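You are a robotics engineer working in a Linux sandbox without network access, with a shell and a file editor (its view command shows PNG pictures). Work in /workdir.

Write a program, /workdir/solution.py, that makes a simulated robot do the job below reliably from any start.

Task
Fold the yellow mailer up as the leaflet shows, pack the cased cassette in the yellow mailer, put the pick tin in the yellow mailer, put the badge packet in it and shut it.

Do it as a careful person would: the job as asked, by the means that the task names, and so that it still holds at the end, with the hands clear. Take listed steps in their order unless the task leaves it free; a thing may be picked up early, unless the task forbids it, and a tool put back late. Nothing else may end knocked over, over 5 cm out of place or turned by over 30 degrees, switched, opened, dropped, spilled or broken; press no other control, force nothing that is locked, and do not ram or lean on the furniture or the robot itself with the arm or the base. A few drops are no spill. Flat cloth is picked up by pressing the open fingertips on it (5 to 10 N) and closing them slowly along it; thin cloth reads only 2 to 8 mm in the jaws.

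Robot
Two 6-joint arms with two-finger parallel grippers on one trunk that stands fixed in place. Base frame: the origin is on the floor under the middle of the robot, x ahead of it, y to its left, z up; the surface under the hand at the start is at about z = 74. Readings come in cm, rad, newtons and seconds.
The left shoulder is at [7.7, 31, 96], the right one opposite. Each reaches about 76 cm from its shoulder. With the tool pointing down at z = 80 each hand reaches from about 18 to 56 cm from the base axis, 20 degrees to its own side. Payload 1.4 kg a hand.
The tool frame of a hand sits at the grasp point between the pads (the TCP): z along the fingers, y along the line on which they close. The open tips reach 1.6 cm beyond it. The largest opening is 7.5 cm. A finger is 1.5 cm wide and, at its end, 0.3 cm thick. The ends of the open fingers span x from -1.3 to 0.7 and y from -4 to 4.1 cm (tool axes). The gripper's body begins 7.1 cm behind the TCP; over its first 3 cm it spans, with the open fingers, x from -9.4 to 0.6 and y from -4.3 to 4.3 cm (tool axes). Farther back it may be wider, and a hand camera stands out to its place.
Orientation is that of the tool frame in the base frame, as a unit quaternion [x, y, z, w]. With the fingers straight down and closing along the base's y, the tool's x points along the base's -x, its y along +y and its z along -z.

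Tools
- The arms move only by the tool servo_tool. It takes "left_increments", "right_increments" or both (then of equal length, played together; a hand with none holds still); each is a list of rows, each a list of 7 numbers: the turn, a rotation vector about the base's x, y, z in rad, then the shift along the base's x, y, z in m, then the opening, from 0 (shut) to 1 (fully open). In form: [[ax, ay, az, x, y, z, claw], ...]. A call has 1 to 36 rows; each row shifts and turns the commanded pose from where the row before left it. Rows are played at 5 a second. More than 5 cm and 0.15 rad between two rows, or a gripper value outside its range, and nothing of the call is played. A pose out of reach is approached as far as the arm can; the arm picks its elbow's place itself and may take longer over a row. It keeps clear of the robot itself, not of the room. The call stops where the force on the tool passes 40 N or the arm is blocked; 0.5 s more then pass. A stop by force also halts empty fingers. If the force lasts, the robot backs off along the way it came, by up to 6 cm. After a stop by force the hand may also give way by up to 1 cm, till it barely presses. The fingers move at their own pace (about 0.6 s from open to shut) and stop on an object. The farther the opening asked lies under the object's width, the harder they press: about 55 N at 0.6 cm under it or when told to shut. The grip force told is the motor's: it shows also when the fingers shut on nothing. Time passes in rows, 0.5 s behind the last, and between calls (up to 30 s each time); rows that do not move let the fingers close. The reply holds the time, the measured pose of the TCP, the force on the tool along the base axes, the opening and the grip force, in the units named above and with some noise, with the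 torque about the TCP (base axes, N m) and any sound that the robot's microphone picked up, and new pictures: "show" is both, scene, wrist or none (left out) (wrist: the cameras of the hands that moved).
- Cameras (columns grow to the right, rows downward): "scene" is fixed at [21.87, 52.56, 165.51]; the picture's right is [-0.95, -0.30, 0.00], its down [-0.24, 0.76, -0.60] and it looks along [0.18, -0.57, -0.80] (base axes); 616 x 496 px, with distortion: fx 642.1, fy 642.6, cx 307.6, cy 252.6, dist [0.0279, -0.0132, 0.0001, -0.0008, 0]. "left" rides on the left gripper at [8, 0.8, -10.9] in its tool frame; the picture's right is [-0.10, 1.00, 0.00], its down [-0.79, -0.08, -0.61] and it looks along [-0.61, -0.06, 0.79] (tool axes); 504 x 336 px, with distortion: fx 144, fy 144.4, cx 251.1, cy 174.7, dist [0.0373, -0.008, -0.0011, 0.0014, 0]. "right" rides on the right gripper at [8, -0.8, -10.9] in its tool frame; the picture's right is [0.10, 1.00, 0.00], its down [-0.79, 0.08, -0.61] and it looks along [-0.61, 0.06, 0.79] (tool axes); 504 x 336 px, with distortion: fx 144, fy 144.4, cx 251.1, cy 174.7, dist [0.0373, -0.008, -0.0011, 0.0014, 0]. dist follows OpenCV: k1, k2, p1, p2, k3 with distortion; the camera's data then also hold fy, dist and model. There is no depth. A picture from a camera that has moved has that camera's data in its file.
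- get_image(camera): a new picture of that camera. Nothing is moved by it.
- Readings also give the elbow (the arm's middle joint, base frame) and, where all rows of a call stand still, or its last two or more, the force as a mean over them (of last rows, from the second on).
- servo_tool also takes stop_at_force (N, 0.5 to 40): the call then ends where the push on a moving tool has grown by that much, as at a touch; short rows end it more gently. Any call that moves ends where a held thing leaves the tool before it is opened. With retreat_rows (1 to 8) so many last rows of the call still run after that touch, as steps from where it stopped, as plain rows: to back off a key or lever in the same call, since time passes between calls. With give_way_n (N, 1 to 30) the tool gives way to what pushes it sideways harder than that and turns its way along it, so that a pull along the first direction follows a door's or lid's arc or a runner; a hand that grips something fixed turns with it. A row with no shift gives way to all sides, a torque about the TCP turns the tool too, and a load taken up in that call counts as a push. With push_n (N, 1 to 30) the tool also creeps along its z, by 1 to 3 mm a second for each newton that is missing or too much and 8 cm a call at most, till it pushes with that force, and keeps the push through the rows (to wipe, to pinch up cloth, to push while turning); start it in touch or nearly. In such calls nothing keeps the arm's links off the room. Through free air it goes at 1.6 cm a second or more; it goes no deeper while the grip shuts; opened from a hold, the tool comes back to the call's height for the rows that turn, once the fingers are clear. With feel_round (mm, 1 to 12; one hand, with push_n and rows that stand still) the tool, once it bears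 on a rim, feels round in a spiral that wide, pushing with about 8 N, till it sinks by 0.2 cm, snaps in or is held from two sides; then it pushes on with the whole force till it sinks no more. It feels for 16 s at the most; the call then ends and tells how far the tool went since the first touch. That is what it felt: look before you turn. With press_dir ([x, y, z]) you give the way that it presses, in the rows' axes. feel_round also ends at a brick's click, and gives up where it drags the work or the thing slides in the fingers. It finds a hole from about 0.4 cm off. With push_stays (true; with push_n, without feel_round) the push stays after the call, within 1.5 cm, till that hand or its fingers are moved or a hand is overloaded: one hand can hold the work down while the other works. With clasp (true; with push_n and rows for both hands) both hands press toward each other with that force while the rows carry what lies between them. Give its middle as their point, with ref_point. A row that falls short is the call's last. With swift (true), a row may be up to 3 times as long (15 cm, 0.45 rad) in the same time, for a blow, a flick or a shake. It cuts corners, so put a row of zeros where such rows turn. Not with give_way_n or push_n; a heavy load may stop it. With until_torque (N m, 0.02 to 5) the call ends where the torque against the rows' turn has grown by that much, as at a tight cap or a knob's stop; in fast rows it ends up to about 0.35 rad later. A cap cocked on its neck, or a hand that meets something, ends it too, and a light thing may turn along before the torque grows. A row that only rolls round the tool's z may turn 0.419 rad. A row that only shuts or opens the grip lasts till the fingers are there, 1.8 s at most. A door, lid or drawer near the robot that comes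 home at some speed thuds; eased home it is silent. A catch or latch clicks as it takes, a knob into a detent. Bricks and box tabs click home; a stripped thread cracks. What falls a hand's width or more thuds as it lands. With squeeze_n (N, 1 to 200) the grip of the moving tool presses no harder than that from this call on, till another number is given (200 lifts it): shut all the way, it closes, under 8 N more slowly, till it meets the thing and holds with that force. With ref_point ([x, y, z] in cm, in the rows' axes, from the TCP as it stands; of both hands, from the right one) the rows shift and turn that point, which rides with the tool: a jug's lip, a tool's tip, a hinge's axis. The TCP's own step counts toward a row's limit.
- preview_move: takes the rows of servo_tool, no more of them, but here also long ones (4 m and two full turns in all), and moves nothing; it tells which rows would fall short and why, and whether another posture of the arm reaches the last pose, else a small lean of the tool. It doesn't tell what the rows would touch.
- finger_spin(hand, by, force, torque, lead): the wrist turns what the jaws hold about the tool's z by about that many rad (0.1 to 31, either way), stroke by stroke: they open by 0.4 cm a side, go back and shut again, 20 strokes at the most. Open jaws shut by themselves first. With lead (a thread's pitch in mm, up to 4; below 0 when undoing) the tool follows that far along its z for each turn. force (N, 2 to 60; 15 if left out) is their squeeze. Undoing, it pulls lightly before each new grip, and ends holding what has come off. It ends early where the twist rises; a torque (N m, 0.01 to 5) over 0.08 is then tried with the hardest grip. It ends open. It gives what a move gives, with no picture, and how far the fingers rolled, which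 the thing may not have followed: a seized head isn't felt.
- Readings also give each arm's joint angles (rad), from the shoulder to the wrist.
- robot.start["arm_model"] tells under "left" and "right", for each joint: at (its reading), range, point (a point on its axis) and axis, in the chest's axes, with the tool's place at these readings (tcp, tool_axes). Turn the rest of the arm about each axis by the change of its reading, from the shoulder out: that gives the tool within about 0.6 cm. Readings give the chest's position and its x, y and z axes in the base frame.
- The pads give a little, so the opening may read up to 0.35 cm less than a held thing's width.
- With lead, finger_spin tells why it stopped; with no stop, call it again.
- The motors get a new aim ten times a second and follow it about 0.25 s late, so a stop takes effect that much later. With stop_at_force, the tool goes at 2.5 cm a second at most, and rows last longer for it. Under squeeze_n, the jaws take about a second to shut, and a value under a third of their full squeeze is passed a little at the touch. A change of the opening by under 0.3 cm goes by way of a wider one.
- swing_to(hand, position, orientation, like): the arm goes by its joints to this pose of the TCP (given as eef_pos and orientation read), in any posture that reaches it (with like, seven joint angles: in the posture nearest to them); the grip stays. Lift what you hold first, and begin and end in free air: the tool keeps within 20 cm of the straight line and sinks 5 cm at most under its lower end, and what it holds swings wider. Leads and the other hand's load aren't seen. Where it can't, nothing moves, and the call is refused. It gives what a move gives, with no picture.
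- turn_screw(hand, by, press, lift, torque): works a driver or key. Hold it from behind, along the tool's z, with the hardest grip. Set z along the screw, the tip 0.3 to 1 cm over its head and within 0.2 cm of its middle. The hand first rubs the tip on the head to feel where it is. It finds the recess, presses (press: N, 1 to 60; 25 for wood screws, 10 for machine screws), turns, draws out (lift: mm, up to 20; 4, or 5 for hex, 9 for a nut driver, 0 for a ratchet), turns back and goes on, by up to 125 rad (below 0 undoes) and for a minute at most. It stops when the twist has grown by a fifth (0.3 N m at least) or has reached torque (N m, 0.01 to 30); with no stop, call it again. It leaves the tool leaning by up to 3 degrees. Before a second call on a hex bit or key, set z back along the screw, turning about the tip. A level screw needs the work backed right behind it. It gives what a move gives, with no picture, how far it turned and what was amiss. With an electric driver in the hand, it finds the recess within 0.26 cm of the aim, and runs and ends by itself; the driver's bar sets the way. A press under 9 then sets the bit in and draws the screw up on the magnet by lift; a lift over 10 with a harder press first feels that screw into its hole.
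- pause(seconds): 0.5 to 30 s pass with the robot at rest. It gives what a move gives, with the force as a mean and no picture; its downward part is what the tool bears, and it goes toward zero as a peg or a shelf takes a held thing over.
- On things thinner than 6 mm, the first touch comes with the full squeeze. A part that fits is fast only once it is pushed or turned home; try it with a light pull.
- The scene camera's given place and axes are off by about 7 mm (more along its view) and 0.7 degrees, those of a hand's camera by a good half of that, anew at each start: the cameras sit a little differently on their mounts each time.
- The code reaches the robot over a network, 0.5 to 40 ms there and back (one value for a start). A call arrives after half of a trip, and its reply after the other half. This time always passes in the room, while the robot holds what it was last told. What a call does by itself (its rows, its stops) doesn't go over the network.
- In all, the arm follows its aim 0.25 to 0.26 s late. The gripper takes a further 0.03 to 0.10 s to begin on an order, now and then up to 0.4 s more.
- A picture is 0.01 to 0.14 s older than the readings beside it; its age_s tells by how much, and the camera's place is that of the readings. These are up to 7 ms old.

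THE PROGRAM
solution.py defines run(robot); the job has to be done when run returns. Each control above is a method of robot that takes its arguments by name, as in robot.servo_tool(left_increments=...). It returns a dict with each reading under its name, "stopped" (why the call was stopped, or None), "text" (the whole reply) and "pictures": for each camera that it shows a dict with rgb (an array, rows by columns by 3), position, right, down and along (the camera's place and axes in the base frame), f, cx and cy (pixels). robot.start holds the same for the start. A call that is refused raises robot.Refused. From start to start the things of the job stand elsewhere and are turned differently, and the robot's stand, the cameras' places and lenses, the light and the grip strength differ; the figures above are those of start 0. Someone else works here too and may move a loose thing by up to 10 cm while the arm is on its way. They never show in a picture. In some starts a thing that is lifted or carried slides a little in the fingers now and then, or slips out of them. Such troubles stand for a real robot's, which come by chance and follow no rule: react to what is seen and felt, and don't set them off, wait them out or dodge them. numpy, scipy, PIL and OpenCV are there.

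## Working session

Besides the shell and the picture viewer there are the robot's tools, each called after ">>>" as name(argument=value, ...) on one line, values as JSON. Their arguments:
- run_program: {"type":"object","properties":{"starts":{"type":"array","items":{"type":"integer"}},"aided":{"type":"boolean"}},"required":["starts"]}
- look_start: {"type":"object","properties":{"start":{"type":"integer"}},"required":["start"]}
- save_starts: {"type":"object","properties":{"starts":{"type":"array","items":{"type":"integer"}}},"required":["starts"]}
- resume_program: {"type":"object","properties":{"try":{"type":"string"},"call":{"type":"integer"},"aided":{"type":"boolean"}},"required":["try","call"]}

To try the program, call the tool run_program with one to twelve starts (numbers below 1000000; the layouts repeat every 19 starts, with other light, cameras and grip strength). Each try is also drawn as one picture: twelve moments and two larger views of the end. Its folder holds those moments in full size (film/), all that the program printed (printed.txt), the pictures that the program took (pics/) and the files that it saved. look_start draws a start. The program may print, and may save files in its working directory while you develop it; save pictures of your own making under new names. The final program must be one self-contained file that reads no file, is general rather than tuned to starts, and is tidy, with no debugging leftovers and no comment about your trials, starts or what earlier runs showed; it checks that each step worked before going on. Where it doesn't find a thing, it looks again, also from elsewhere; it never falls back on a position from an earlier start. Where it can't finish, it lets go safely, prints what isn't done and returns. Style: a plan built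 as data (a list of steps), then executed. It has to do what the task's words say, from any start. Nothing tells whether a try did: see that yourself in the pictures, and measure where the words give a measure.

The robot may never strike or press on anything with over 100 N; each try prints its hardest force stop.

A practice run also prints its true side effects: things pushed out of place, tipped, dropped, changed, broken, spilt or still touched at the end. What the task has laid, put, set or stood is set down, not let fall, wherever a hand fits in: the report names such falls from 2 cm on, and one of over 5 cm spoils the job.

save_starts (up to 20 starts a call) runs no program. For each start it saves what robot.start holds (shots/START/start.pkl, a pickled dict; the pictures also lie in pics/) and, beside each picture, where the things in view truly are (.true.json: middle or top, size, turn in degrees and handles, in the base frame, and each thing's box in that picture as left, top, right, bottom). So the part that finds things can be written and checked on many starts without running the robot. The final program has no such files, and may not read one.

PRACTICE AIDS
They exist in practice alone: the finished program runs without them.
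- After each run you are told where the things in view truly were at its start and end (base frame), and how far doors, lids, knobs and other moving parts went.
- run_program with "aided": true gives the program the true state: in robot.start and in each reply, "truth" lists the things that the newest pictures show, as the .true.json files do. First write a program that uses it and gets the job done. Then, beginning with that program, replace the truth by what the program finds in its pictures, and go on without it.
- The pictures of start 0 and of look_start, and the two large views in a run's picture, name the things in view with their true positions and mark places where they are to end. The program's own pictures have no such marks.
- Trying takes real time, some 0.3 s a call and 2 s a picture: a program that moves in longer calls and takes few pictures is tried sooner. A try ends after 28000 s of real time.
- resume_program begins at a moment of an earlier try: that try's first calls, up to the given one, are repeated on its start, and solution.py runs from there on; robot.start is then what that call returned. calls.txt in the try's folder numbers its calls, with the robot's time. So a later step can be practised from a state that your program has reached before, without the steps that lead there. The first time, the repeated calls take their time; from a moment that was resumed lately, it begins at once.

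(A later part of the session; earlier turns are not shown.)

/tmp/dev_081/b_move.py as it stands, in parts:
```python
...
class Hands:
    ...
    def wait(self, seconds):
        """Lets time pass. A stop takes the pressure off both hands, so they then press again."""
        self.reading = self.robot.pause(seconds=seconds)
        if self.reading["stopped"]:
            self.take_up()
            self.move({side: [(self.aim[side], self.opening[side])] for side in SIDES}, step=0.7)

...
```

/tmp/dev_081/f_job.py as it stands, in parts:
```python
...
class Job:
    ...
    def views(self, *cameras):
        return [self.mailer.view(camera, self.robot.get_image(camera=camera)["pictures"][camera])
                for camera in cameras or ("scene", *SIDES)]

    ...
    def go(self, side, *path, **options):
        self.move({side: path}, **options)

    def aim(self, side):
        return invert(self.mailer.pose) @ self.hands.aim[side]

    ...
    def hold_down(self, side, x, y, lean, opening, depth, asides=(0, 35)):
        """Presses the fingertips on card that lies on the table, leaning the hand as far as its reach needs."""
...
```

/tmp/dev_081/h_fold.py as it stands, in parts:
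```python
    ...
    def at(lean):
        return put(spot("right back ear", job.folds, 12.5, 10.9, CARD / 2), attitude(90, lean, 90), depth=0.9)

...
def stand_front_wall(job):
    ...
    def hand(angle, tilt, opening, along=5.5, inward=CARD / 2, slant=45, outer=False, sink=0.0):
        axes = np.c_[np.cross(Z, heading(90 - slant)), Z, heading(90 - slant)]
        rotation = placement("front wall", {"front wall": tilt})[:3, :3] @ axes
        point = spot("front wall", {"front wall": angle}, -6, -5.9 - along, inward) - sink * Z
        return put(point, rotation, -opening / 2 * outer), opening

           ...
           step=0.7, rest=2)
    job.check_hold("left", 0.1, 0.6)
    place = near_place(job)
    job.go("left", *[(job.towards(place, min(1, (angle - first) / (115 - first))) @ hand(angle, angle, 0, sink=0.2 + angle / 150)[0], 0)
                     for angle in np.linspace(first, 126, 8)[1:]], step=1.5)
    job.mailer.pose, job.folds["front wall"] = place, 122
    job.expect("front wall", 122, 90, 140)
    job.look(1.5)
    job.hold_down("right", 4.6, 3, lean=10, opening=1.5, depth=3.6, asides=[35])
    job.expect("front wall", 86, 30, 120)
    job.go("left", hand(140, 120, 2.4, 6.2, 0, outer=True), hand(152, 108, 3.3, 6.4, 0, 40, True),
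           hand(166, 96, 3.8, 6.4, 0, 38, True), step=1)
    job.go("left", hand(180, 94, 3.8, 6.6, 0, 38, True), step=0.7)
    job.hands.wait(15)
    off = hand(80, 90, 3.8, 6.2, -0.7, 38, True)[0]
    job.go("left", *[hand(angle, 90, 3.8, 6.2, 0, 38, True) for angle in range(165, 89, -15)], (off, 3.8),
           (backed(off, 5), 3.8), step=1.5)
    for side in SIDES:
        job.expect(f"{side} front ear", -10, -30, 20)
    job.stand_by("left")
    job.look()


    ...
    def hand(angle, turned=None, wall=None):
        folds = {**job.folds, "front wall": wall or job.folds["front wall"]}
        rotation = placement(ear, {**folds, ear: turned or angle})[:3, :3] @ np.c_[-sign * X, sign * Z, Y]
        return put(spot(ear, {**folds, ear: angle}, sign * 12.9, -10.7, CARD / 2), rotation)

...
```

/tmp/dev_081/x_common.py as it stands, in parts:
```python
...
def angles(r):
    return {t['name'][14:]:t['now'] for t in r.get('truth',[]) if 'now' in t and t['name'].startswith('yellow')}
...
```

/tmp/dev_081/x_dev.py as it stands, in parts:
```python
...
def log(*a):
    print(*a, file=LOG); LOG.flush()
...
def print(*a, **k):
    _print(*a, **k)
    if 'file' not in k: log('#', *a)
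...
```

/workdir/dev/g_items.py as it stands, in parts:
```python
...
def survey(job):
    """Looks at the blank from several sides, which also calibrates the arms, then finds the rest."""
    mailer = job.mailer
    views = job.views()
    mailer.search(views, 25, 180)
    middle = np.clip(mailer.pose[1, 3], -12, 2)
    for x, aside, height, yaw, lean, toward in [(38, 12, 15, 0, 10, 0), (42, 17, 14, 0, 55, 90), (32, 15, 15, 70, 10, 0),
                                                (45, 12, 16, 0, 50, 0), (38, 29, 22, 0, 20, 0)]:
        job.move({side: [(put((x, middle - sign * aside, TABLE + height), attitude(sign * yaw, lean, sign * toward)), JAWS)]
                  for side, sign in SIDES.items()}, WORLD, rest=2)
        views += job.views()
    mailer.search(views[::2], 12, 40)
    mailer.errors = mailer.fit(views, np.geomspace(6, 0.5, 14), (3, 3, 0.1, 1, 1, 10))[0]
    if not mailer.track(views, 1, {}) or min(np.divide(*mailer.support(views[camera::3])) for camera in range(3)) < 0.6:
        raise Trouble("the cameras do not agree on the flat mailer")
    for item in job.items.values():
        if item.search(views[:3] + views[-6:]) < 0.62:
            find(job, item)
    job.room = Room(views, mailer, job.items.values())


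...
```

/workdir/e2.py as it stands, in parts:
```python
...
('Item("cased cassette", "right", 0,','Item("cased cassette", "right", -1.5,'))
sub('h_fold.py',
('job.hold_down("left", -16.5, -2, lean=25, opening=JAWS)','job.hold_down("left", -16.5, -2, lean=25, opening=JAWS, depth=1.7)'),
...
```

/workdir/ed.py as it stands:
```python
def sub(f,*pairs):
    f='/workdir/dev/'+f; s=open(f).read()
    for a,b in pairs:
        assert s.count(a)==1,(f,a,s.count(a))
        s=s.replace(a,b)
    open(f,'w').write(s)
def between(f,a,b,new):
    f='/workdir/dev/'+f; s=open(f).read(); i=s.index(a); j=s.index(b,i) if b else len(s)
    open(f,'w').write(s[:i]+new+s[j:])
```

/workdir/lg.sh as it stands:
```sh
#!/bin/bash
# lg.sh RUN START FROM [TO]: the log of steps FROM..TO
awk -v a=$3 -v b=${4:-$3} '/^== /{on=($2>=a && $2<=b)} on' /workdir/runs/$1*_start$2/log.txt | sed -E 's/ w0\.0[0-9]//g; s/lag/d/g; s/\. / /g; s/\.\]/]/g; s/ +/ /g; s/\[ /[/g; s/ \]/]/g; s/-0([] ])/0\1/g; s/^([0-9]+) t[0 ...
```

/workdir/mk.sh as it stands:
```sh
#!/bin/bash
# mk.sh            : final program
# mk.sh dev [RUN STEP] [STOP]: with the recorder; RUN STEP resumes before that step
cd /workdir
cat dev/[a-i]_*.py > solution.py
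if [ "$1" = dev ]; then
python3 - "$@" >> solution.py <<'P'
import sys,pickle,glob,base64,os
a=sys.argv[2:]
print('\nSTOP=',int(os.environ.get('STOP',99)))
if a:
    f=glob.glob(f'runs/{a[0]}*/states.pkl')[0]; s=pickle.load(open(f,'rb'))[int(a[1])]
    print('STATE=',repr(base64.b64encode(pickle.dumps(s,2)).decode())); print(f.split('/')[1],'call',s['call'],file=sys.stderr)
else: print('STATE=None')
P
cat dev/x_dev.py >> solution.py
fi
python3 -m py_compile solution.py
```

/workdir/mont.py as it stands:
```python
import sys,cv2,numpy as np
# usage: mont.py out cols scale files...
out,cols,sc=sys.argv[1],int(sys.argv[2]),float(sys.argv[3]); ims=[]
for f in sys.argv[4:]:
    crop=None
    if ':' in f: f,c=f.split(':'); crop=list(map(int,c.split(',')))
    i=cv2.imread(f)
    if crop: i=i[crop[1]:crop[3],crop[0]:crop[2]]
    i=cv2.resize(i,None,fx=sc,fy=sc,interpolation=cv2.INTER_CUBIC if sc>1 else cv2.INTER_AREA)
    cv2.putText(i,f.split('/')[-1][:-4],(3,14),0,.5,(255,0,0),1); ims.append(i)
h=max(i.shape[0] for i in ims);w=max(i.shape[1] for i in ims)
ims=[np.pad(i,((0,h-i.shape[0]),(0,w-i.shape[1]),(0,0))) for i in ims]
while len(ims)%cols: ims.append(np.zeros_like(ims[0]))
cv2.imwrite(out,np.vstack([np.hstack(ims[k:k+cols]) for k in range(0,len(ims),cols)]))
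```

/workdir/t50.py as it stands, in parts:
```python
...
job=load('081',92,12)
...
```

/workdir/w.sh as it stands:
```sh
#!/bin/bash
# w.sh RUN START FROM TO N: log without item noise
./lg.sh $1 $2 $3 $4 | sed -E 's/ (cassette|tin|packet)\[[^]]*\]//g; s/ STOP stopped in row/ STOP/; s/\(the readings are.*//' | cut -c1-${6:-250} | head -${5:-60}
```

```bash
cd /workdir && grep -n STOP runs/081_start92/log.txt | cut -c1-60; grep -n STOP runs/081_start105/log.txt | cut -c1-60; cp -r dev /tmp/dev_tmp; python3 - <<'E'
exec(open('/workdir/ed.py').read())
sub('h_fold.py',('''    job.go("left", hand(140, 120, 2.4, 6.2, 0, outer=True), hand(152, 108, 3.3, 6.4, 0, 40, True),
           hand(166, 96, 3.8, 6.4, 0, 38, True), step=1)
''','''    job.go("left", hand(140, 120, 2.4, 6.2, 0, outer=True), step=1)
    job.go("right", (job.aim("right"), 1.5))
    job.go("left", hand(152, 108, 3.3, 6.4, 0, 40, True), step=1)
    job.go("right", (job.aim("right"), 1.5))
    job.views()
    job.go("left", hand(159, 102, 3.5, 6.4, 0, 39, True), step=1)
    job.go("right", (job.aim("right"), 1.5))
    job.views()
    job.go("left", hand(166, 96, 3.8, 6.4, 0, 38, True), step=1)
    job.go("right", (job.aim("right"), 1.5))
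    job.views()
'''),("    job.hands.wait(15)\n","    job.views()\n    job.hands.wait(15)\n"))
E
STOP=13 ./mk.sh dev 081_start92 12; cp /tmp/dev_tmp/h_fold.py dev/
```

```text
199:245 t308 stand_front_:1668 L[-6. -1.5 4. ] lag[0.1 3.4 -
273:336 t452 roll_wall:1845>seat_side_wa:1805 L[-8.4 1.5 3.7
283:346 t465 roll_wall:1845>seat_side_wa:1812 L[-8.3 1.4 1.5
311:379 t508 roll_wall:1845>seat_side_wa:1805 R[8.1 1.7 3.4]
202:247 t329 stand_front_:1668 L[-5.9 -1.6 3.8] lag[-0. 3.5 
225:274 t362 stand_front_:1670 L[-5.7 -1.1 3.5] lag[-0.1 3.5081_start92 call 231
```

>>> resume_program(try="081_start92", call=231, aided=true)

```text
start 92: the program ran to its end; ended at 337 s after 40 calls; force stops 0; side effects: mailer is still touched; picture: runs/082_start92/film.png
truly, at the start (base frame, cm): yellow mailer middle [46.2, -18.3, 74.1], turned -103.0 degrees; cased cassette middle [41.1, -48.4, 77.4], turned 2.0 degrees; yellow mailer inside top [46.6, -18.4, 74.3], turned -103.0 degrees; pick tin middle [46.8, 17.3, 74.8], turned 143.0 degrees; badge packet middle [38.8, 5.0, 74.8], turned 20.0 degrees; yellow plug middle [37.4, 36.8, 74.6], turned 0.0 degrees; red plug middle [34.4, 37.1, 74.6], turned 0.0 degrees; blue plug middle [40.4, 32.7, 74.6], turned 0.0 degrees; purple plug middle [43.4, 31.1, 74.6], turned 0.0 degrees; modular synthesiser middle [53.3, 51.5, 77.1], turned -90.0 degrees; yellow mailer right front ear middle [34.5, -27.6, 74.1], turned to -0.0 degrees (shut 90.0, open 0.0); yellow mailer front wall middle [37.0, -16.2, 74.1], turned to -0.0 degrees (shut 90.0, open 0.0); yellow mailer right outer wall middle [43.3, -31.0, 74.1], turned to -0.0 degrees (shut 90.0, open 0.0); yellow mailer right wall top middle [42.5, -34.9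, 74.1], turned to 0.0 degrees (shut 90.0, open 0.0); yellow mailer right inner wall middle [41.6, -38.7, 74.1], turned to 0.0 degrees (shut 90.0, open 0.0); yellow mailer left front ear middle [39.7, -4.9, 74.1], turned to -0.0 degrees (shut 90.0, open 0.0)
truly, at the end (base frame, cm): yellow mailer middle [38.2, -6.4, 74.1], turned -90.0 degrees; cased cassette middle [41.1, -48.4, 77.4], turned 2.0 degrees; yellow mailer inside top [38.6, -6.4, 74.3], turned -90.0 degrees; pick tin middle [34.9, 25.7, 74.8], turned -180.0 degrees; badge packet middle [61.3, 13.8, 74.8], turned -20.0 degrees; yellow mailer right back ear middle [45.7, -15.5, 78.2], turned to 88.0 degrees (shut 90.0, open 0.0); yellow mailer back wall middle [47.3, -6.5, 76.0], turned to 30.0 degrees (shut 90.0, open 0.0); yellow mailer right outer wall middle [38.1, -19.4, 74.2], turned to 0.0 degrees (shut 90.0, open 0.0); yellow mailer front wall middle [32.0, -6.4, 77.8], turned to 85.8 degrees (shut 90.0, open 0.0); yellow mailer right front ear middle [31.5, -18.0, 77.6], turned to -8.7 degrees (shut 90.0, open 0.0); yellow mailer right wall top middle [38.1, -23.4, 74.2], turned to 0.3 degrees (shut 90.0, open 0.0); yellow mailer left back ear middle [45.9, 2.7, 78.2], turned to 85.3 degrees (shut 90.0, open 0.0); yellow mailer lid middle [55.4, -6.5, 80.6], turned to -0.5 degrees (shut 90.0, open 0.0); yellow mailer right lid wing middle [55.3, -17.5, 80.6], turned to 0.0 degrees (shut 90.0, open 0.0); yellow mailer right inner wall middle [38.0, -27.3, 74.2], turned to -0.1 degrees (shut 90.0, open 0.0); yellow mailer left front ear middle [31.7, 5.3, 77.6], turned to -8.7 degrees (shut 90.0, open 0.0)
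truly, parts that move: yellow mailer right front ear turns from 90 (shut) to 0 (open) degrees: -0 at the start, -20.6 to 0.1 on the way, -8.7 at the end; yellow mailer front wall turns from 90 (shut) to 0 (open) degrees: -0 at the start, -0 to 144 on the way, 85.8 at the end; yellow mailer right outer wall turns from 90 (shut) to 0 (open) degrees: -0 at the start, -0 to 0.9 on the way, 0 at the end; yellow mailer right wall top turns from 90 (shut) to 0 (open) degrees: 0 at the start, 0 to 0.5 on the way, 0.3 at the end; yellow mailer right inner wall turns from 90 (shut) to 0 (open) degrees: 0 at the start, -0.1 to 0 on the way, -0.1 at the end; yellow mailer left front ear turns from 90 (shut) to 0 (open) degrees: -0 at the start, -20.6 to 3.4 on the way, -8.7 at the end; yellow mailer left wall top turns from 90 (shut) to 0 (open) degrees: 0 at the start, 0 to 0.5 on the way, 0.1 at the end; yellow mailer left outer wall turns from 90 (shut) to 0 (open) degrees: -0 at the start, -0.1 to 3 on the way, 0.1 at the end
stopped before 13 t 337.3
```

```bash
cd /workdir && ./w.sh 082 92 12 12 40 200 | tail -18; P=runs/082_start92/pics; ls $P | grep png | tr '\n' ' '; S=($(ls $P/*scene.png)); R=($(ls $P/*right.png)); L=($(ls $P/*left.png)); python3 mont.py v.png 3 1 ${S[-4]} ${R[-4]} ${L[-4]} ${S[-2]} ${R[-2]} ${L[-2]}
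```

```text
239 1661 L[-5.5 -5.7 4.9] d[-0.6 -1.1 -1.4] F[-1 -5 3] w0.25 | fw=121 M[38.1 -6.6 74.4 -90 1]
 LOOK1 pics..6 ok 0.78/589 1.1s M[37.5 -6.9 74.1 -89.8] err[-0.6 -0.3 0.2] fw=118(121)
243 1666>1016 R[4.7 3.2 1.9] d[-0.1 -0.2 -0.4] F[1 0 2] w1.52
244 1666>1017 R[4.6 3.2 -0.1] d[-0.1 -0.2 -3.2] F[2 -4 15] w1.52
245 1668 L[-6.3 -1.8 3.8] d[0.3 1.6 0] F[-3 -11 2] w2.48
246 1669 R[4.6 3.3 -0.1] d[0 -0.2 -3.2] F[2 -4 15] w1.52
247 1670 L[-6.2 -0.5 3.3] d[0.3 1.7 -0.4] F[0 2 3] w3.28 g2 | fw=135 bw=33
248 1671 R[4.6 3.3 -0.1] d[0 -0.2 -3.2] F[3 -3 16] w1.52
252 1673 L[-6.2 -0.4 3.3] d[0.2 2 -0.9] F[-2 0 5] w3.47 g2 | rfe=-3 lfe=-3
253 1674 R[4.6 3.3 -0.1] d[0 -0.2 -3.2] F[2 -3 15] w1.52
257 1676 L[-6.1 -0.2 3.2] d[0.1 2.2 -1.4] F[-3 -1 7] w3.84 g3 | rfe=-7 fw=139 lfe=-7
258 1677 R[4.6 3.3 -0.1] d[0 -0.2 -3.2] F[1 -4 15] w1.52
262 1679 L[-5.9 0 2.7] d[0 2.4 -2.4] F[-4 -4 14] w3.87 g4 | rfe=-17 fw=143 lfe=-17
266 1681>279 | rfe=-21 lfe=-21
267 1683 L[-9 -5.9 9.8] d[0 0 0.3] F[1 0 -2] w3.80 | rfe=-9 fw=86 lfe=-9
268 1687>1050 L[-21.5 -4 17.6] d[0.1 0.2 -0.1] F[-1 0 1] w4.02
 LOOK2 pics..21 ok 0.81/479 3.6s M[37.6 -6.5 74 -90.2] err[-0.6 -0.1 -0.2] fw=82(86) rfe=-7(-9) lfe=-9(-9)
# stopped before 13 t 337.3
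260_left.png 263_scene.png 264_right.png 265_left.png 269_scene.png 270_right.png 271_left.png 278_scene.png 279_right.png 280_left.png 283_scene.png 284_right.png 285_left.png 288_scene.png 289_right.png 290_left.png 292_scene.png 293_right.png 294_left.png 299_scene.png 300_right.png 301_left.png 
```

View /workdir/v.png

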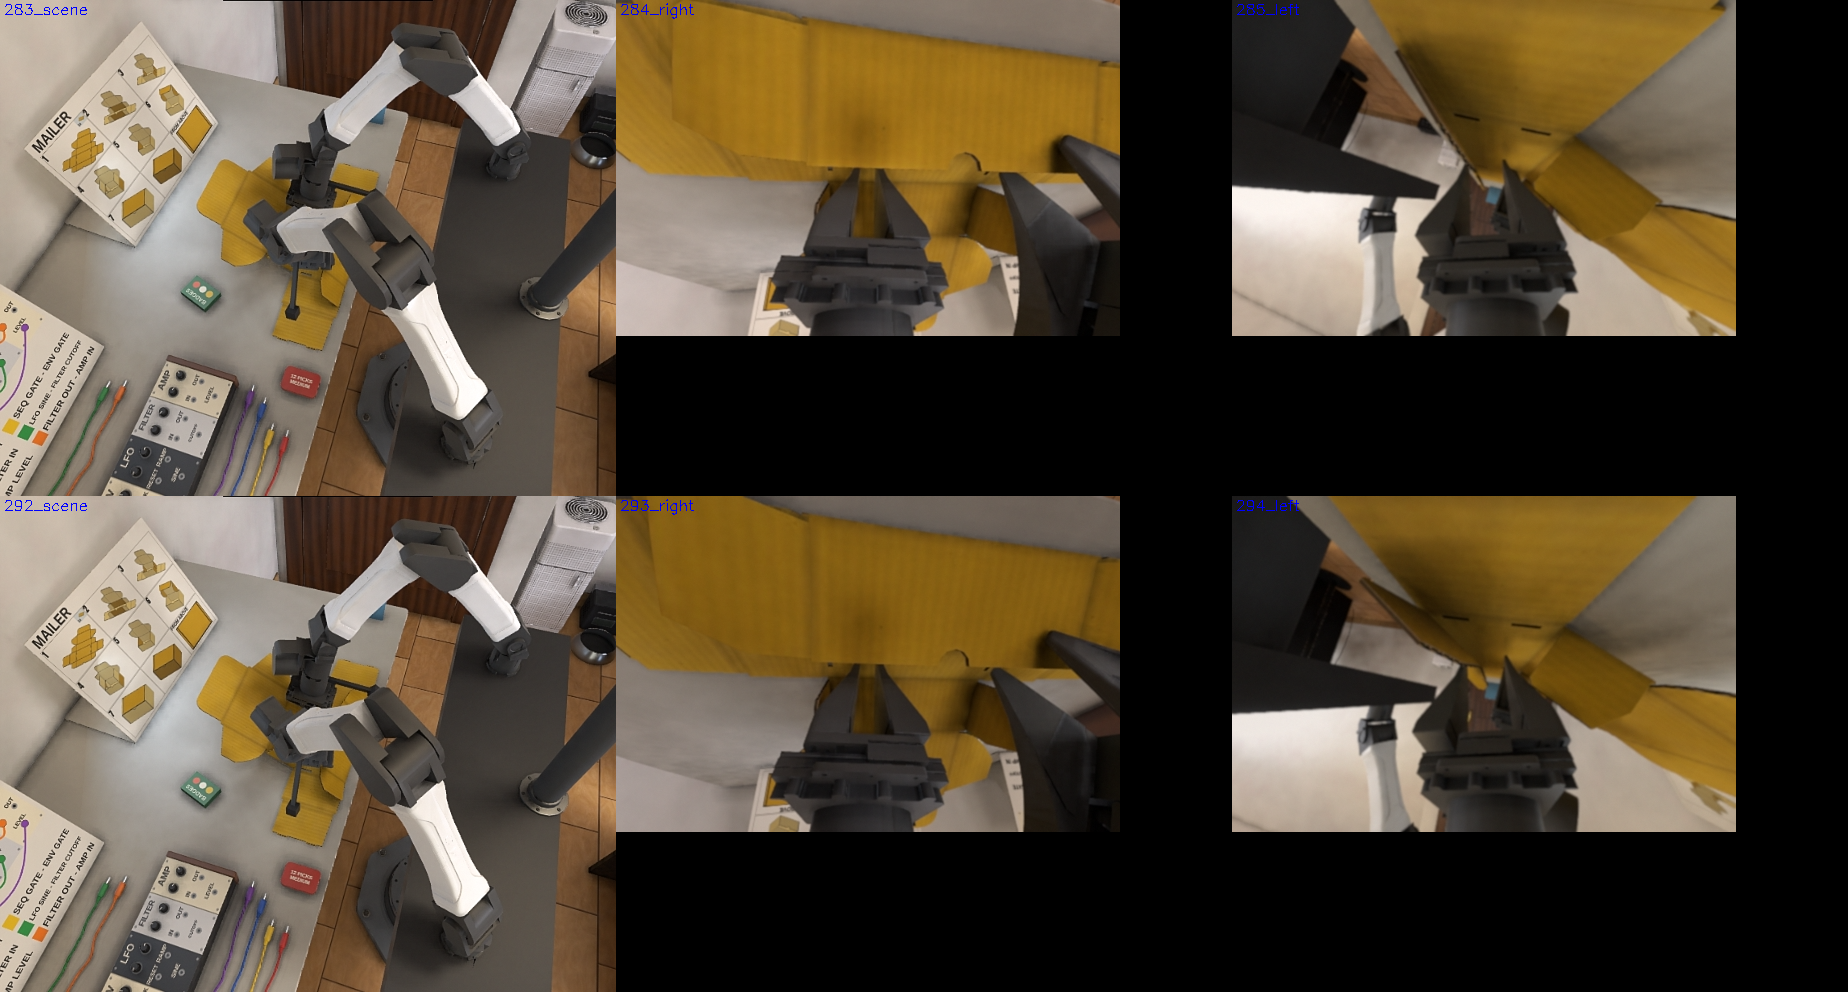

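```bash
cd /workdir && for d in runs/07[0-7]_start* runs/081_*; do awk -v d=${d#runs/} '/^== /{st=$3" "$4" "$5" "$6} /STOP.*force on the/{match($0,/STOP[^:]*/); print d, st, $3, substr($0,RSTART+13,RLENGTH-13)}' $d/log.txt; done; ./w.sh 081 96 10 10 70 200 | grep -B12 STOP | head -20; grep -h -A8 "passed its limit" runs/081_start96/printed.txt | head -3
```

```text
072_start29 fold the right back fold_back_ea:1282 in row 7 (right hand)
074_start41 stand the front wall stand_front_:1425 (right hand)
076_start61 stand the front wall stand_front_:1540 in row 9 (right hand)
076_start68 roll the right wall curl_side_wa:1655>lift_side_wa:1626 in row 8 (right hand)
076_start71 fold the left back fold_back_ea:1396 in row 7 (left hand)
077_start80 make room for folding move_aside:1378>pick_up:1316 in row 2 (left hand)
077_start80 stand the front wall stand_front_:1602 in row 9 (right hand)
077_start80 pack the badge packet pack:1409>pick_up:1315 in row 4 (left hand)
077_start80 pack the badge packet pack:1409>pick_up:1315 in row 3 (left hand)
077_start80 pack the badge packet pack:1409>pick_up:1315 in row 4 (left hand)
077_start80 pack the badge packet pack:1409>pick_up:1315 in row 4 (left hand)
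077_start80 pack the badge packet pack:1409>pick_up:1315 in row 4 (left hand)
077_start80 pack the badge packet pack:1409>pick_up:1315 in row 4 (left hand)
077_start84 bend the back wall hold_flap:1476>hold_down:1005 in row 6 (left hand)
077_start84 bend the back wall hold_flap:1476>hold_down:1005 in row 6 (left hand)
077_start87 stand the front wall stand_front_:1602 in row 9 (right hand)
077_start87 stand the front wall stand_front_:1605>wait:271 (right hand)
081_start105 stand the front wall stand_front_:1668 in row 8 (right hand)
081_start105 stand the front wall stand_front_:1670 in row 3 (right hand)
081_start76 stand the front wall stand_front_:1670 in row 3 (right hand)
081_start78 stand the front wall stand_front_:1673 in row 1 (right hand)
081_start92 stand the front wall stand_front_:1668 in row 9 (right hand)
081_start96 bend the back wall crease_back_:1585>take_back_ea:1555 in row 1 (left hand)
178 1594 R[8.8 3.3 6.8] d[0.2 -0.7 -0.7] F[0 0 2] w0.18 | bw=56 M[37.5 2.7 74.4 -92 2]
179 1596 R[8.8 5.4 5.5] d[0.1 -0.2 -0.2] F[3 -2 1] w0.18 | bw=31 M[36.3 2.4 74.2 -90 0]
180 1598 R[8.8 5.6 5.3] d[0.1 -0.2 -0.2] F[2 -3 1] w0.18
181 1542>1016 L[-16.7 -2 2] d[0.2 0.1 -0.5] F[2 4 0] w7.47
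182 1542>1017 L[-16.6 -2.1 0] d[0.1 0.2 -1.4] F[-1 -7 19] w7.47
183 1602>1568 R[9 9.4 5.1] d[0.1 -0.2 -0.2] F[1 -2 0] w3.00 | bw=24
184 1602>1569 R[9.2 7.1 10.7] d[-0.1 -0.1 0.6] F[0 0 -1] w3.00
 LOOK16 pics..74 ok 0.77/542 0.8s M[36.5 2.2 73.9 -90.2] err[0.2 -0.2 -0.2] fw=34(20) bw=24(24) rfe=7(0) lfe=-8(1)
# Not yet done: bend the back wall further.
188 1585>1552 R[8.9 9.4 11.9] d[0.2 -0.2 -0.3] F[-6 9 3] w3.00
 LOOK17 pics..77 ok 0.59/514 0.7s M[36 2 73.7 -90.4] err[-0.3 -0.4 -0.4] fw=37(20) rfe=7(0) lfe=-5(1)
192 1585>1554 R[9.1 9.4 5.1] d[0 -0.3 -0.4] F[-1 0 0] w3.00
193 1585>1555 R[8.8 9.3 5] d[0.2 -0.2 -0.3] F[0 0 0] w0.20 STOP 1 (left hand): the force on the tool passed its lim
Trouble (bend the back wall further): the arms stopped in row 1 (left hand): the force on the tool passed its limit at 40 N (the readings are from after the stop); the commanded pose is now the measured one.
Not yet done: bend the back wall further.
Not yet done: raise the back wall halfway.
```

```bash
cd /workdir && cat > t51.py <<'E'
import re,glob,collections,numpy as np
D=collections.defaultdict(list)
for f in sorted(glob.glob('runs/07[4-7]_start*/log.txt')+glob.glob('runs/081*/log.txt')):
    st=None; L=open(f).read().splitlines()
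    for i,l in enumerate(L):
        if l.startswith('=='): st=' '.join(l.split()[2:]).split(' call')[0]
        m=re.match(r'\d+ t\d+ (\S+)>hold_down:(\d+) [RL]\[(.*?)\] lag\[(.*?)\] F\[(.*?)\]',l)
        if m and i and 'hold_down' in L[i-1] and 'STOP' not in l:
            p,lag,F=(np.array(m[k].split(),float) for k in (3,4,5))
            D[(st[:22],m[1].split(':')[0])].append((F[2],lag[2],p[2],F[1]))
for k,v in D.items():
    v=np.array(v); print(k,len(v),'Fz',np.percentile(v[:,0],[0,25,50,75,100]),'lag',np.percentile(v[:,1],[0,50,100]).round(1),'z',np.percentile(v[:,2],[0,50,100]).round(1))
E
python3 t51.py; ./w.sh 081 105 12 15 100 210 | sed -n '28,100p' | grep -vE "^[0-9]+ (267|2129|2121)" | cut -c1-190 | tail -52
```

```text
('fold the left back ear', 'fold_back_ea') 34 Fz [12. 15. 16. 17. 19.] lag [-4.4 -3.8 -3.5] z [0.  0.4 0.9]
('fold the right back ea', 'fold_back_ea') 31 Fz [11. 12. 13. 14. 17.] lag [-4.3 -3.7 -3.2] z [-0.3  0.2  0.8]
('crease the back wall', 'hold_flap') 36 Fz [12. 19. 22. 24. 31.] lag [-2.7 -2.3 -1.4] z [-0.1  0.3  0.7]
('crease the front wall', 'hold_flap') 31 Fz [11.  18.  21.  24.5 35. ] lag [-2.8 -2.2 -1.3] z [-0.1  0.2  0.7]
('bend the back wall fur', 'hold_flap') 34 Fz [17.   21.25 27.   29.   34.  ] lag [-2.9 -2.2 -1.3] z [-0.1  0.3  0.9]
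('stand the front wall u', 'stand_front_') 36 Fz [13.  16.  17.5 19.  21. ] lag [-3.7 -3.3 -2.7] z [-0.6 -0.   0.4]
('fold the right front e', 'fold_front_e') 31 Fz [ 1.  8.  9. 10. 12.] lag [-2.6 -1.8 -1.4] z [-0.3  0.1  1. ]
('fold the left front ea', 'fold_front_e') 29 Fz [ 7.  9. 10. 12. 14.] lag [-2.2 -1.7 -1.3] z [-0.4  0.   0.5]
('roll the left wall in', 'hold_flap') 32 Fz [11.  19.  22.5 24.  33. ] lag [-2.7 -2.2 -1.4] z [0.  0.2 0.7]
('raise the back wall ha', 'hold_flap') 5 Fz [19. 21. 21. 23. 24.] lag [-2.2 -2.2 -2.2] z [0.1 0.1 0.1]
289 1697 R[13 -7 14.1] d[-0.1 0 -0.2] F[0 0 1] w4.01
 LOOK25 pics..105 ok 0.75/481 0.6s M[39.2 3.8 73.9 -97.1] err[-0.8 0.1 -0.1] 
293 1701 R[12.8 -7.2 5] d[0.2 0 -0.2] F[1 0 1] w4.01
294 1702 R[12.4 -5.4 5.4] d[0.1 0.3 -0.1] F[2 -2 1] w0.28 | rfe=28
295 1704 R[5.2 -6.2 5.2] d[-0.1 0.1 -0.2] F[-1 1 1] w0.26 | rfe=165
296 1704 R[5.2 -6.2 5.2] d[-0.1 0.1 -0.2] F[-1 1 1] w0.26
297 1706 R[9 -2.1 5] d[0 0.7 -0.5] F[2 -4 2] w0.22 | rfe=91 fw=92
298 1707 R[9 -2 4.7] d[0.1 0.6 -0.3] F[2 -1 1] w3.04 | fw=80
299 1708 R[8.8 -1.6 12.1] d[0.2 0.2 0.4] F[2 -2 -3] w3.04
 LOOK26 pics..108 ok 0.79/522 1.2s M[39.2 3.8 73.9 -97.4] err[-0.8 0 -0.4] rfe=85(91)
== 14 fold the left front ear in call 302 t 401
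303 1694>1016 R[16.1 0.2 1.7] d[0.4 -0.1 -0.2] F[-4 4 0] w7.48
304 1694>1017 R[16.2 0.1 -0.2] d[0.3 -0.1 -1.5] F[0 -1 7] w7.47
305 1695>956 L[-16.6 0 10.2] d[0.2 0 0.2] F[0 -5 -2] w7.46
306 1697 L[-12.8 -8.2 11.7] d[-0.1 0 0] F[-1 0 1] w4.02
 LOOK27 pics..111 ok 0.83/570 0.6s M[39.2 3.8 73.9 -97.2] err[-0.8 0 -0.2] 
310 1701 L[-12.7 -7.1 4.9] d[-0.2 -0.2 -0.1] F[0 0 1] w4.02
311 1702 L[-12.3 -5.3 5.3] d[-0.2 0.2 -0.1] F[-1 -1 0] w0.28 | lfe=27
312 1704 L[-5.3 -6 5.1] d[0.2 -0.2 0] F[1 2 1] w0.32 | lfe=164
313 1704 L[-5.3 -6 5.1] d[0.2 -0.2 0] F[0 2 0] w0.32
314 1706 L[-9.1 -2 4.9] d[0.1 0.6 -0.4] F[-1 -4 1] w0.28 | fw=92 lfe=91
315 1707 L[-9.1 -2.1 4.9] d[0.1 0.6 -0.5] F[0 -2 0] w2.96 | fw=80
316 1708 L[-8.9 -1.4 11.9] d[-0.1 0 0.6] F[0 -1 -2] w2.96
 LOOK28 pics..114 ok 0.80/599 1.2s M[39.2 3.9 73.9 -97.3] err[-0.9 0.1 -0.3] lfe=91(91)
== 15 roll the left wall in call 319 t 430
320 1542>1016 L[-16.4 -2 1.6] d[-0.1 0.1 -0.1] F[1 0 2] w7.51
321 1542>1017 L[-16.3 -1.9 0.4] d[-0.1 0 -1.7] F[0 -6 18] w7.50
322 1550>956 R[16.5 -0.1 10.2] d[0.1 0.1 0.2] F[0 0 -2] w7.48
323 1720>1552 R[9.2 7.8 11.9] d[-0.1 0.5 0.2] F[6 -7 -2] w3.03
 LOOK29 pics..117 ok 0.79/572 0.6s M[39.3 4 73.9 -97.4] err[-0.8 0.2 -0.4] 
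327 1720>1554 R[9 8.2 5.7] d[0.1 0 -0.5] F[-5 6 1] w3.03
328 1720>1555 R[9 8.1 5.5] d[0.1 0 -0.3] F[1 -1 0] w0.20
329 1721>956 L[-16.2 -2 7.3] d[-0.2 0 0.2] F[1 0 -2] w7.51
330 1839>1723 R[9.1 -0.3 5.7] d[0.1 -0.3 -0.9] F[2 -1 8] w0.20 | rbe=81 M[38.3 4.6 74.7 -100 5]
 LOOK30 pics..120 ok 0.77/475 0.7s M[37.4 4.8 74.2 -100.3] err[-0.9 0.2 -0.3] bw=89(90) rbe=87(81)
334 1785>1755 R[10.3 2.8 4.7] d[0.2 -0.1 -0.3] F[-1 -1 1] w0.20 L[-26.5 0.5 9] d[0 0.1 0] F[3 -3 1] | row=8 bw=90 M[37.7 4.6 75.6 -99 9]
335 1785>1756 L[-22.2 0.7 1.5] d[0.4 -0.2 -0.1] F[-3 0 0]
336 1785>1757 R[9.7 2.7 4.6] d[0 -0.1 -0.2] F[3 0 -3] w0.20 L[-19.7 0.6 4.7] d[0.3 -0.1 0.5] F[-4 3 -4] | row=1 liw=9 lwt=10 low=22 M[37.5 4.4 74.3 -99 1]
337 1785>1758 L[-9.6 0.6 10.6] d[0.3 -0.1 0.3] F[-1 2 -1] | liw=5 lwt=5 low=84
 LOOK31 pics..123 ok 0.84/505 0.6s M[36.4 4.2 73.8 -97.4] err[-0.9 -0.1 -0.4] low=84(84)
341 1840>1790 L[-8.6 1 8.3] d[0 -0.4 -0.4] F[-1 1 0] w6.15 | liw=14 lwt=38 low=90
342 1840>1791 L[-7.4 1.2 3.9] d[-1 -0.7 -0.5] F[-1 0 1] w5.62 | liw=68 lwt=70
343 1845>1805 L[-9.2 1.6 3.5] d[-0.7 -1 -0.8] F[-1 0 1] w1.75 g23 | liw=113 lwt=66 M[37.3 4 74.2 -98 0]
344 1845>1807 L[-8.9 1.7 3.6] d[-1 -1.1 -1] F[-3 -2 7] w1.45 g52 | liw=120 lwt=59
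345 1845>1808 L[-8.6 1.3 3.5] d[-0.3 -0.7 -0.4] F[1 1 2] w0.80 g52 | rbe=85
346 1845>1810 L[-8.6 1.1 3.3] d[-0.3 -0.5 -0.3] F[0 1 1] w1.02 g4
347 1845>1812 L[-8.6 1.6 1.5] d[-0.3 -1.2 -2.5] F[-2 -6 20] w0.97 g2 | liw=117 lwt=62
348 1845>1812 L[-8.5 1.6 1.4] d[-0.3 -1.5 -3.1] F[-4 -9 27] w0.98 g2 | liw=113 lwt=66
349 1845>1815 L[-8.9 0.6 2.1] d[0 -0.1 0.5] F[0 0 -3] w1.02 g4 M[36.7 4 74.3 -94 1]
350 1845>1807 L[-9 0.8 2.1] d[0.1 -0.3 0.4] F[1 2 -3] w0.85 g47
351 1845>1808 L[-9.2 0.7 2.5] d[0.3 -0.2 0.6] F[-1 0 -5] w0.85 g46 | liw=116 lwt=63 M[36.8 4.5 74.6 -95 2]
352 1845>1810 L[-9.2 0.7 2.4] d[0.3 -0.2 0.6] F[0 0 0] w0.85 g29
```

```bash
cd /workdir && python3 - <<'E'
exec(open('/workdir/ed.py').read())
sub('h_fold.py',('''    job.hold_down("right", 4.6, 3, lean=10, opening=1.5, depth=3.6, asides=[35])
''','''    def at(angle, opening=0, **k):
        return hand(angle, angle, opening, sink=0.2 + angle / 150, **k)
    for top, secs in ((126, 30), (126, 30), (134, 15), (134, 30), (140, 30)):
        try:
            job.go("left", at(110), at(top), step=1.5)
        except Trouble as e:
            print(e)
            break
        job.hands.wait(secs)
        job.go("left", at(105), at(80), step=1.5)
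        job.go("left", at(80, 4), rest=8)
        log("REST", top, secs, job.robot.angles()["front wall"])
        job.go("left", at(80, 0), rest=2)
    raise ValueError
'''))
E
STOP=13 ./mk.sh dev 081_start92 12; cp /tmp/dev_tmp/h_fold.py dev/
```

```text
081_start92 call 231
```

>>> resume_program(try="081_start92", call=231, aided=true)

```text
start 92: the program ran to its end; ended at 480 s after 36 calls; force stops 0; side effects: mailer front is still touched; picture: runs/083_start92/film.png
truly, at the start (base frame, cm): yellow mailer middle [46.2, -18.3, 74.1], turned -103.0 degrees; cased cassette middle [41.1, -48.4, 77.4], turned 2.0 degrees; yellow mailer inside top [46.6, -18.4, 74.3], turned -103.0 degrees; pick tin middle [46.8, 17.3, 74.8], turned 143.0 degrees; badge packet middle [38.8, 5.0, 74.8], turned 20.0 degrees; yellow plug middle [37.4, 36.8, 74.6], turned 0.0 degrees; red plug middle [34.4, 37.1, 74.6], turned 0.0 degrees; blue plug middle [40.4, 32.7, 74.6], turned 0.0 degrees; purple plug middle [43.4, 31.1, 74.6], turned 0.0 degrees; modular synthesiser middle [53.3, 51.5, 77.1], turned -90.0 degrees; yellow mailer right front ear middle [34.5, -27.6, 74.1], turned to -0.0 degrees (shut 90.0, open 0.0); yellow mailer front wall middle [37.0, -16.2, 74.1], turned to -0.0 degrees (shut 90.0, open 0.0); yellow mailer right outer wall middle [43.3, -31.0, 74.1], turned to -0.0 degrees (shut 90.0, open 0.0); yellow mailer right wall top middle [42.5, -34.9, 74.1], turned to 0.0 degrees (shut 90.0, open 0.0); yellow mailer right inner wall middle [41.6, -38.7, 74.1], turned to 0.0 degrees (shut 90.0, open 0.0); yellow mailer left front ear middle [39.7, -4.9, 74.1], turned to -0.0 degrees (shut 90.0, open 0.0)
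truly, at the end (base frame, cm): yellow mailer middle [38.4, -7.0, 74.2], turned -89.0 degrees; cased cassette middle [41.1, -48.4, 77.4], turned 2.0 degrees; yellow mailer inside top [38.8, -7.0, 74.3], turned -89.0 degrees; pick tin middle [34.9, 25.7, 74.8], turned -180.0 degrees; badge packet middle [61.3, 13.8, 74.8], turned -20.0 degrees; yellow mailer left front ear middle [31.7, 4.6, 77.6], turned to -1.2 degrees (shut 90.0, open 0.0); yellow mailer front wall middle [31.9, -7.1, 77.7], turned to 80.5 degrees (shut 90.0, open 0.0); yellow mailer left outer wall middle [38.3, 6.0, 74.2], turned to 0.3 degrees (shut 90.0, open 0.0); yellow mailer left wall top middle [38.2, 10.0, 74.2], turned to 0.1 degrees (shut 90.0, open 0.0); yellow mailer right back ear middle [45.7, -16.0, 78.4], turned to 88.5 degrees (shut 90.0, open 0.0); yellow mailer left back ear middle [45.5, 2.4, 78.3], turned to 82.5 degrees (shut 90.0, open 0.0); yellow mailer right front ear middle [32.0, -18.7, 77.6], turned to -1.2 degrees (shut 90.0, open 0.0); yellow mailer right outer wall middle [38.6, -20.0, 74.2], turned to 0.2 degrees (shut 90.0, open 0.0); yellow mailer left inner wall middle [38.2, 13.9, 74.2], turned to -0.1 degrees (shut 90.0, open 0.0); yellow mailer right wall top middle [38.6, -24.0, 74.2], turned to 0.2 degrees (shut 90.0, open 0.0); yellow mailer right lid wing middle [55.0, -17.7, 81.7], turned to 0.0 degrees (shut 90.0, open 0.0)
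truly, parts that move: yellow mailer right front ear turns from 90 (shut) to 0 (open) degrees: -0 at the start, -2.6 to 0.1 on the way, -1.2 at the end; yellow mailer front wall turns from 90 (shut) to 0 (open) degrees: -0 at the start, -0 to 136.5 on the way, 80.5 at the end; yellow mailer right outer wall turns from 90 (shut) to 0 (open) degrees: -0 at the start, -0.5 to 0.3 on the way, 0.2 at the end; yellow mailer right wall top turns from 90 (shut) to 0 (open) degrees: 0 at the start, 0 to 0.4 on the way, 0.2 at the end; yellow mailer right inner wall turns from 90 (shut) to 0 (open) degrees: 0 at the start, -0.1 to 0 on the way, -0.1 at the end; yellow mailer left front ear turns from 90 (shut) to 0 (open) degrees: -0 at the start, -2.7 to 1 on the way, -1.2 at the end; yellow mailer right back ear turns from 90 (shut) to 0 (open) degrees: 89 at the start, 88.5 to 89 on the way, 88.5 at the end; yellow mailer right lid wing turns from 90 (shut) to 0 (open) degrees: 0.1 at the start, 0 to 0.1 on the way, 0 at the end
Traceback (most recent call last):
  File "solution.py", line 2312, in run
    try: ok = carry_out(job, step)
              ~~~~~~~~~^^^^^^^^^^^
  File "solution.py", line 2158, in carry_out
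    step.act(job, *step.arguments)
    ~~~~~~~~^^^^^^^^^^^^^^^^^^^^^^
  File "solution.py", line 1679, in stand_front_wall
    raise ValueError
ValueError
```

```bash
cd /workdir && ./w.sh 083 92 12 12 50 170 | tail -38
```

```text
246 1676 L[-5.8 -6.9 5.3] d[-0.1 0 -0.4] F[-1 0 1] w3.96 | fw=75
REST 126 30 75.1
247 1678 L[-5.8 -6.8 5.3] d[-0.1 0 -0.4] F[-1 -1 1] w0.24 | fw=79
248 1670 L[-5.9 -2.6 4.3] d[-0.1 0 -0.7] F[-1 -2 2] w0.24 | fw=126 bw=38 M[38.5 -7.2 74.2 -90 0]
249 1674>279
250 1675 L[-5.7 -6.7 5.1] d[-0.2 -0.2 -0.2] F[1 2 3] w0.24 | fw=80
251 1676 L[-5.7 -6.7 5.1] d[-0.2 -0.2 -0.2] F[1 0 0] w3.98 | fw=75
REST 126 30 75.1
252 1678 L[-5.7 -6.6 5.1] d[-0.2 -0.3 -0.3] F[0 0 0] w0.27 | fw=80
253 1670 L[-5.8 -2 3.7] d[-0.1 0 -0.7] F[0 -6 2] w0.27 | fw=134
254 1674>279
255 1675 L[-5.8 -6.6 5.1] d[-0.2 -0.3 -0.2] F[2 4 0] w0.27 | fw=81 M[38.5 -6.8 74.2 -89 0]
256 1676 L[-5.9 -6.7 5] d[-0.1 -0.2 -0.1] F[0 1 -1] w3.95
REST 134 15 79.5
257 1678 L[-5.9 -6.6 5] d[0 -0.2 -0.1] F[-1 1 0] w0.26
258 1670 L[-6 -1.9 3.8] d[0 -0.1 -0.7] F[0 6 0] w0.26 | fw=134
259 1674>279
260 1675 L[-5.8 -6.6 5] d[-0.1 -0.3 -0.1] F[3 3 1] w0.26 | fw=81
261 1676 L[-5.8 -6.6 5] d[-0.1 -0.3 -0.1] F[0 1 0] w3.95
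REST 134 30 79.6
262 1678 L[-5.9 -6.7 4.9] d[0 -0.2 0] F[0 0 0] w0.26
263 1670 L[-5.8 -1.7 4] d[-0.1 0 -1.4] F[-2 -9 6] w0.26 | fw=136 bw=35 M[38.7 -7.3 74.5 -90 4]
264 1674>279 | lfe=-3
265 1675 L[-5.9 -6.7 5.1] d[-0.1 -0.2 -0.2] F[1 3 0] w0.26 | fw=81 M[38.4 -7 74.2 -89 0]
266 1676 L[-5.9 -6.8 5] d[0 -0.1 -0.1] F[0 1 0] w3.97
REST 140 30 80.6
267 1678 L[-6 -6.8 4.9] d[0.1 -0.1 -0.1] F[1 1 0] w0.25
# Traceback (most recent call last):
 File "solution.py", line 2312, in run
 try: ok = carry_out(job, step)
 ~~~~~~~~~^^^^^^^^^^^
 File "solution.py", line 2158, in carry_out
 step.act(job, *step.arguments)
 ~~~~~~~~^^^^^^^^^^^^^^^^^^^^^^
 File "solution.py", line 1679, in stand_front_wall
 raise ValueError
ValueError
```

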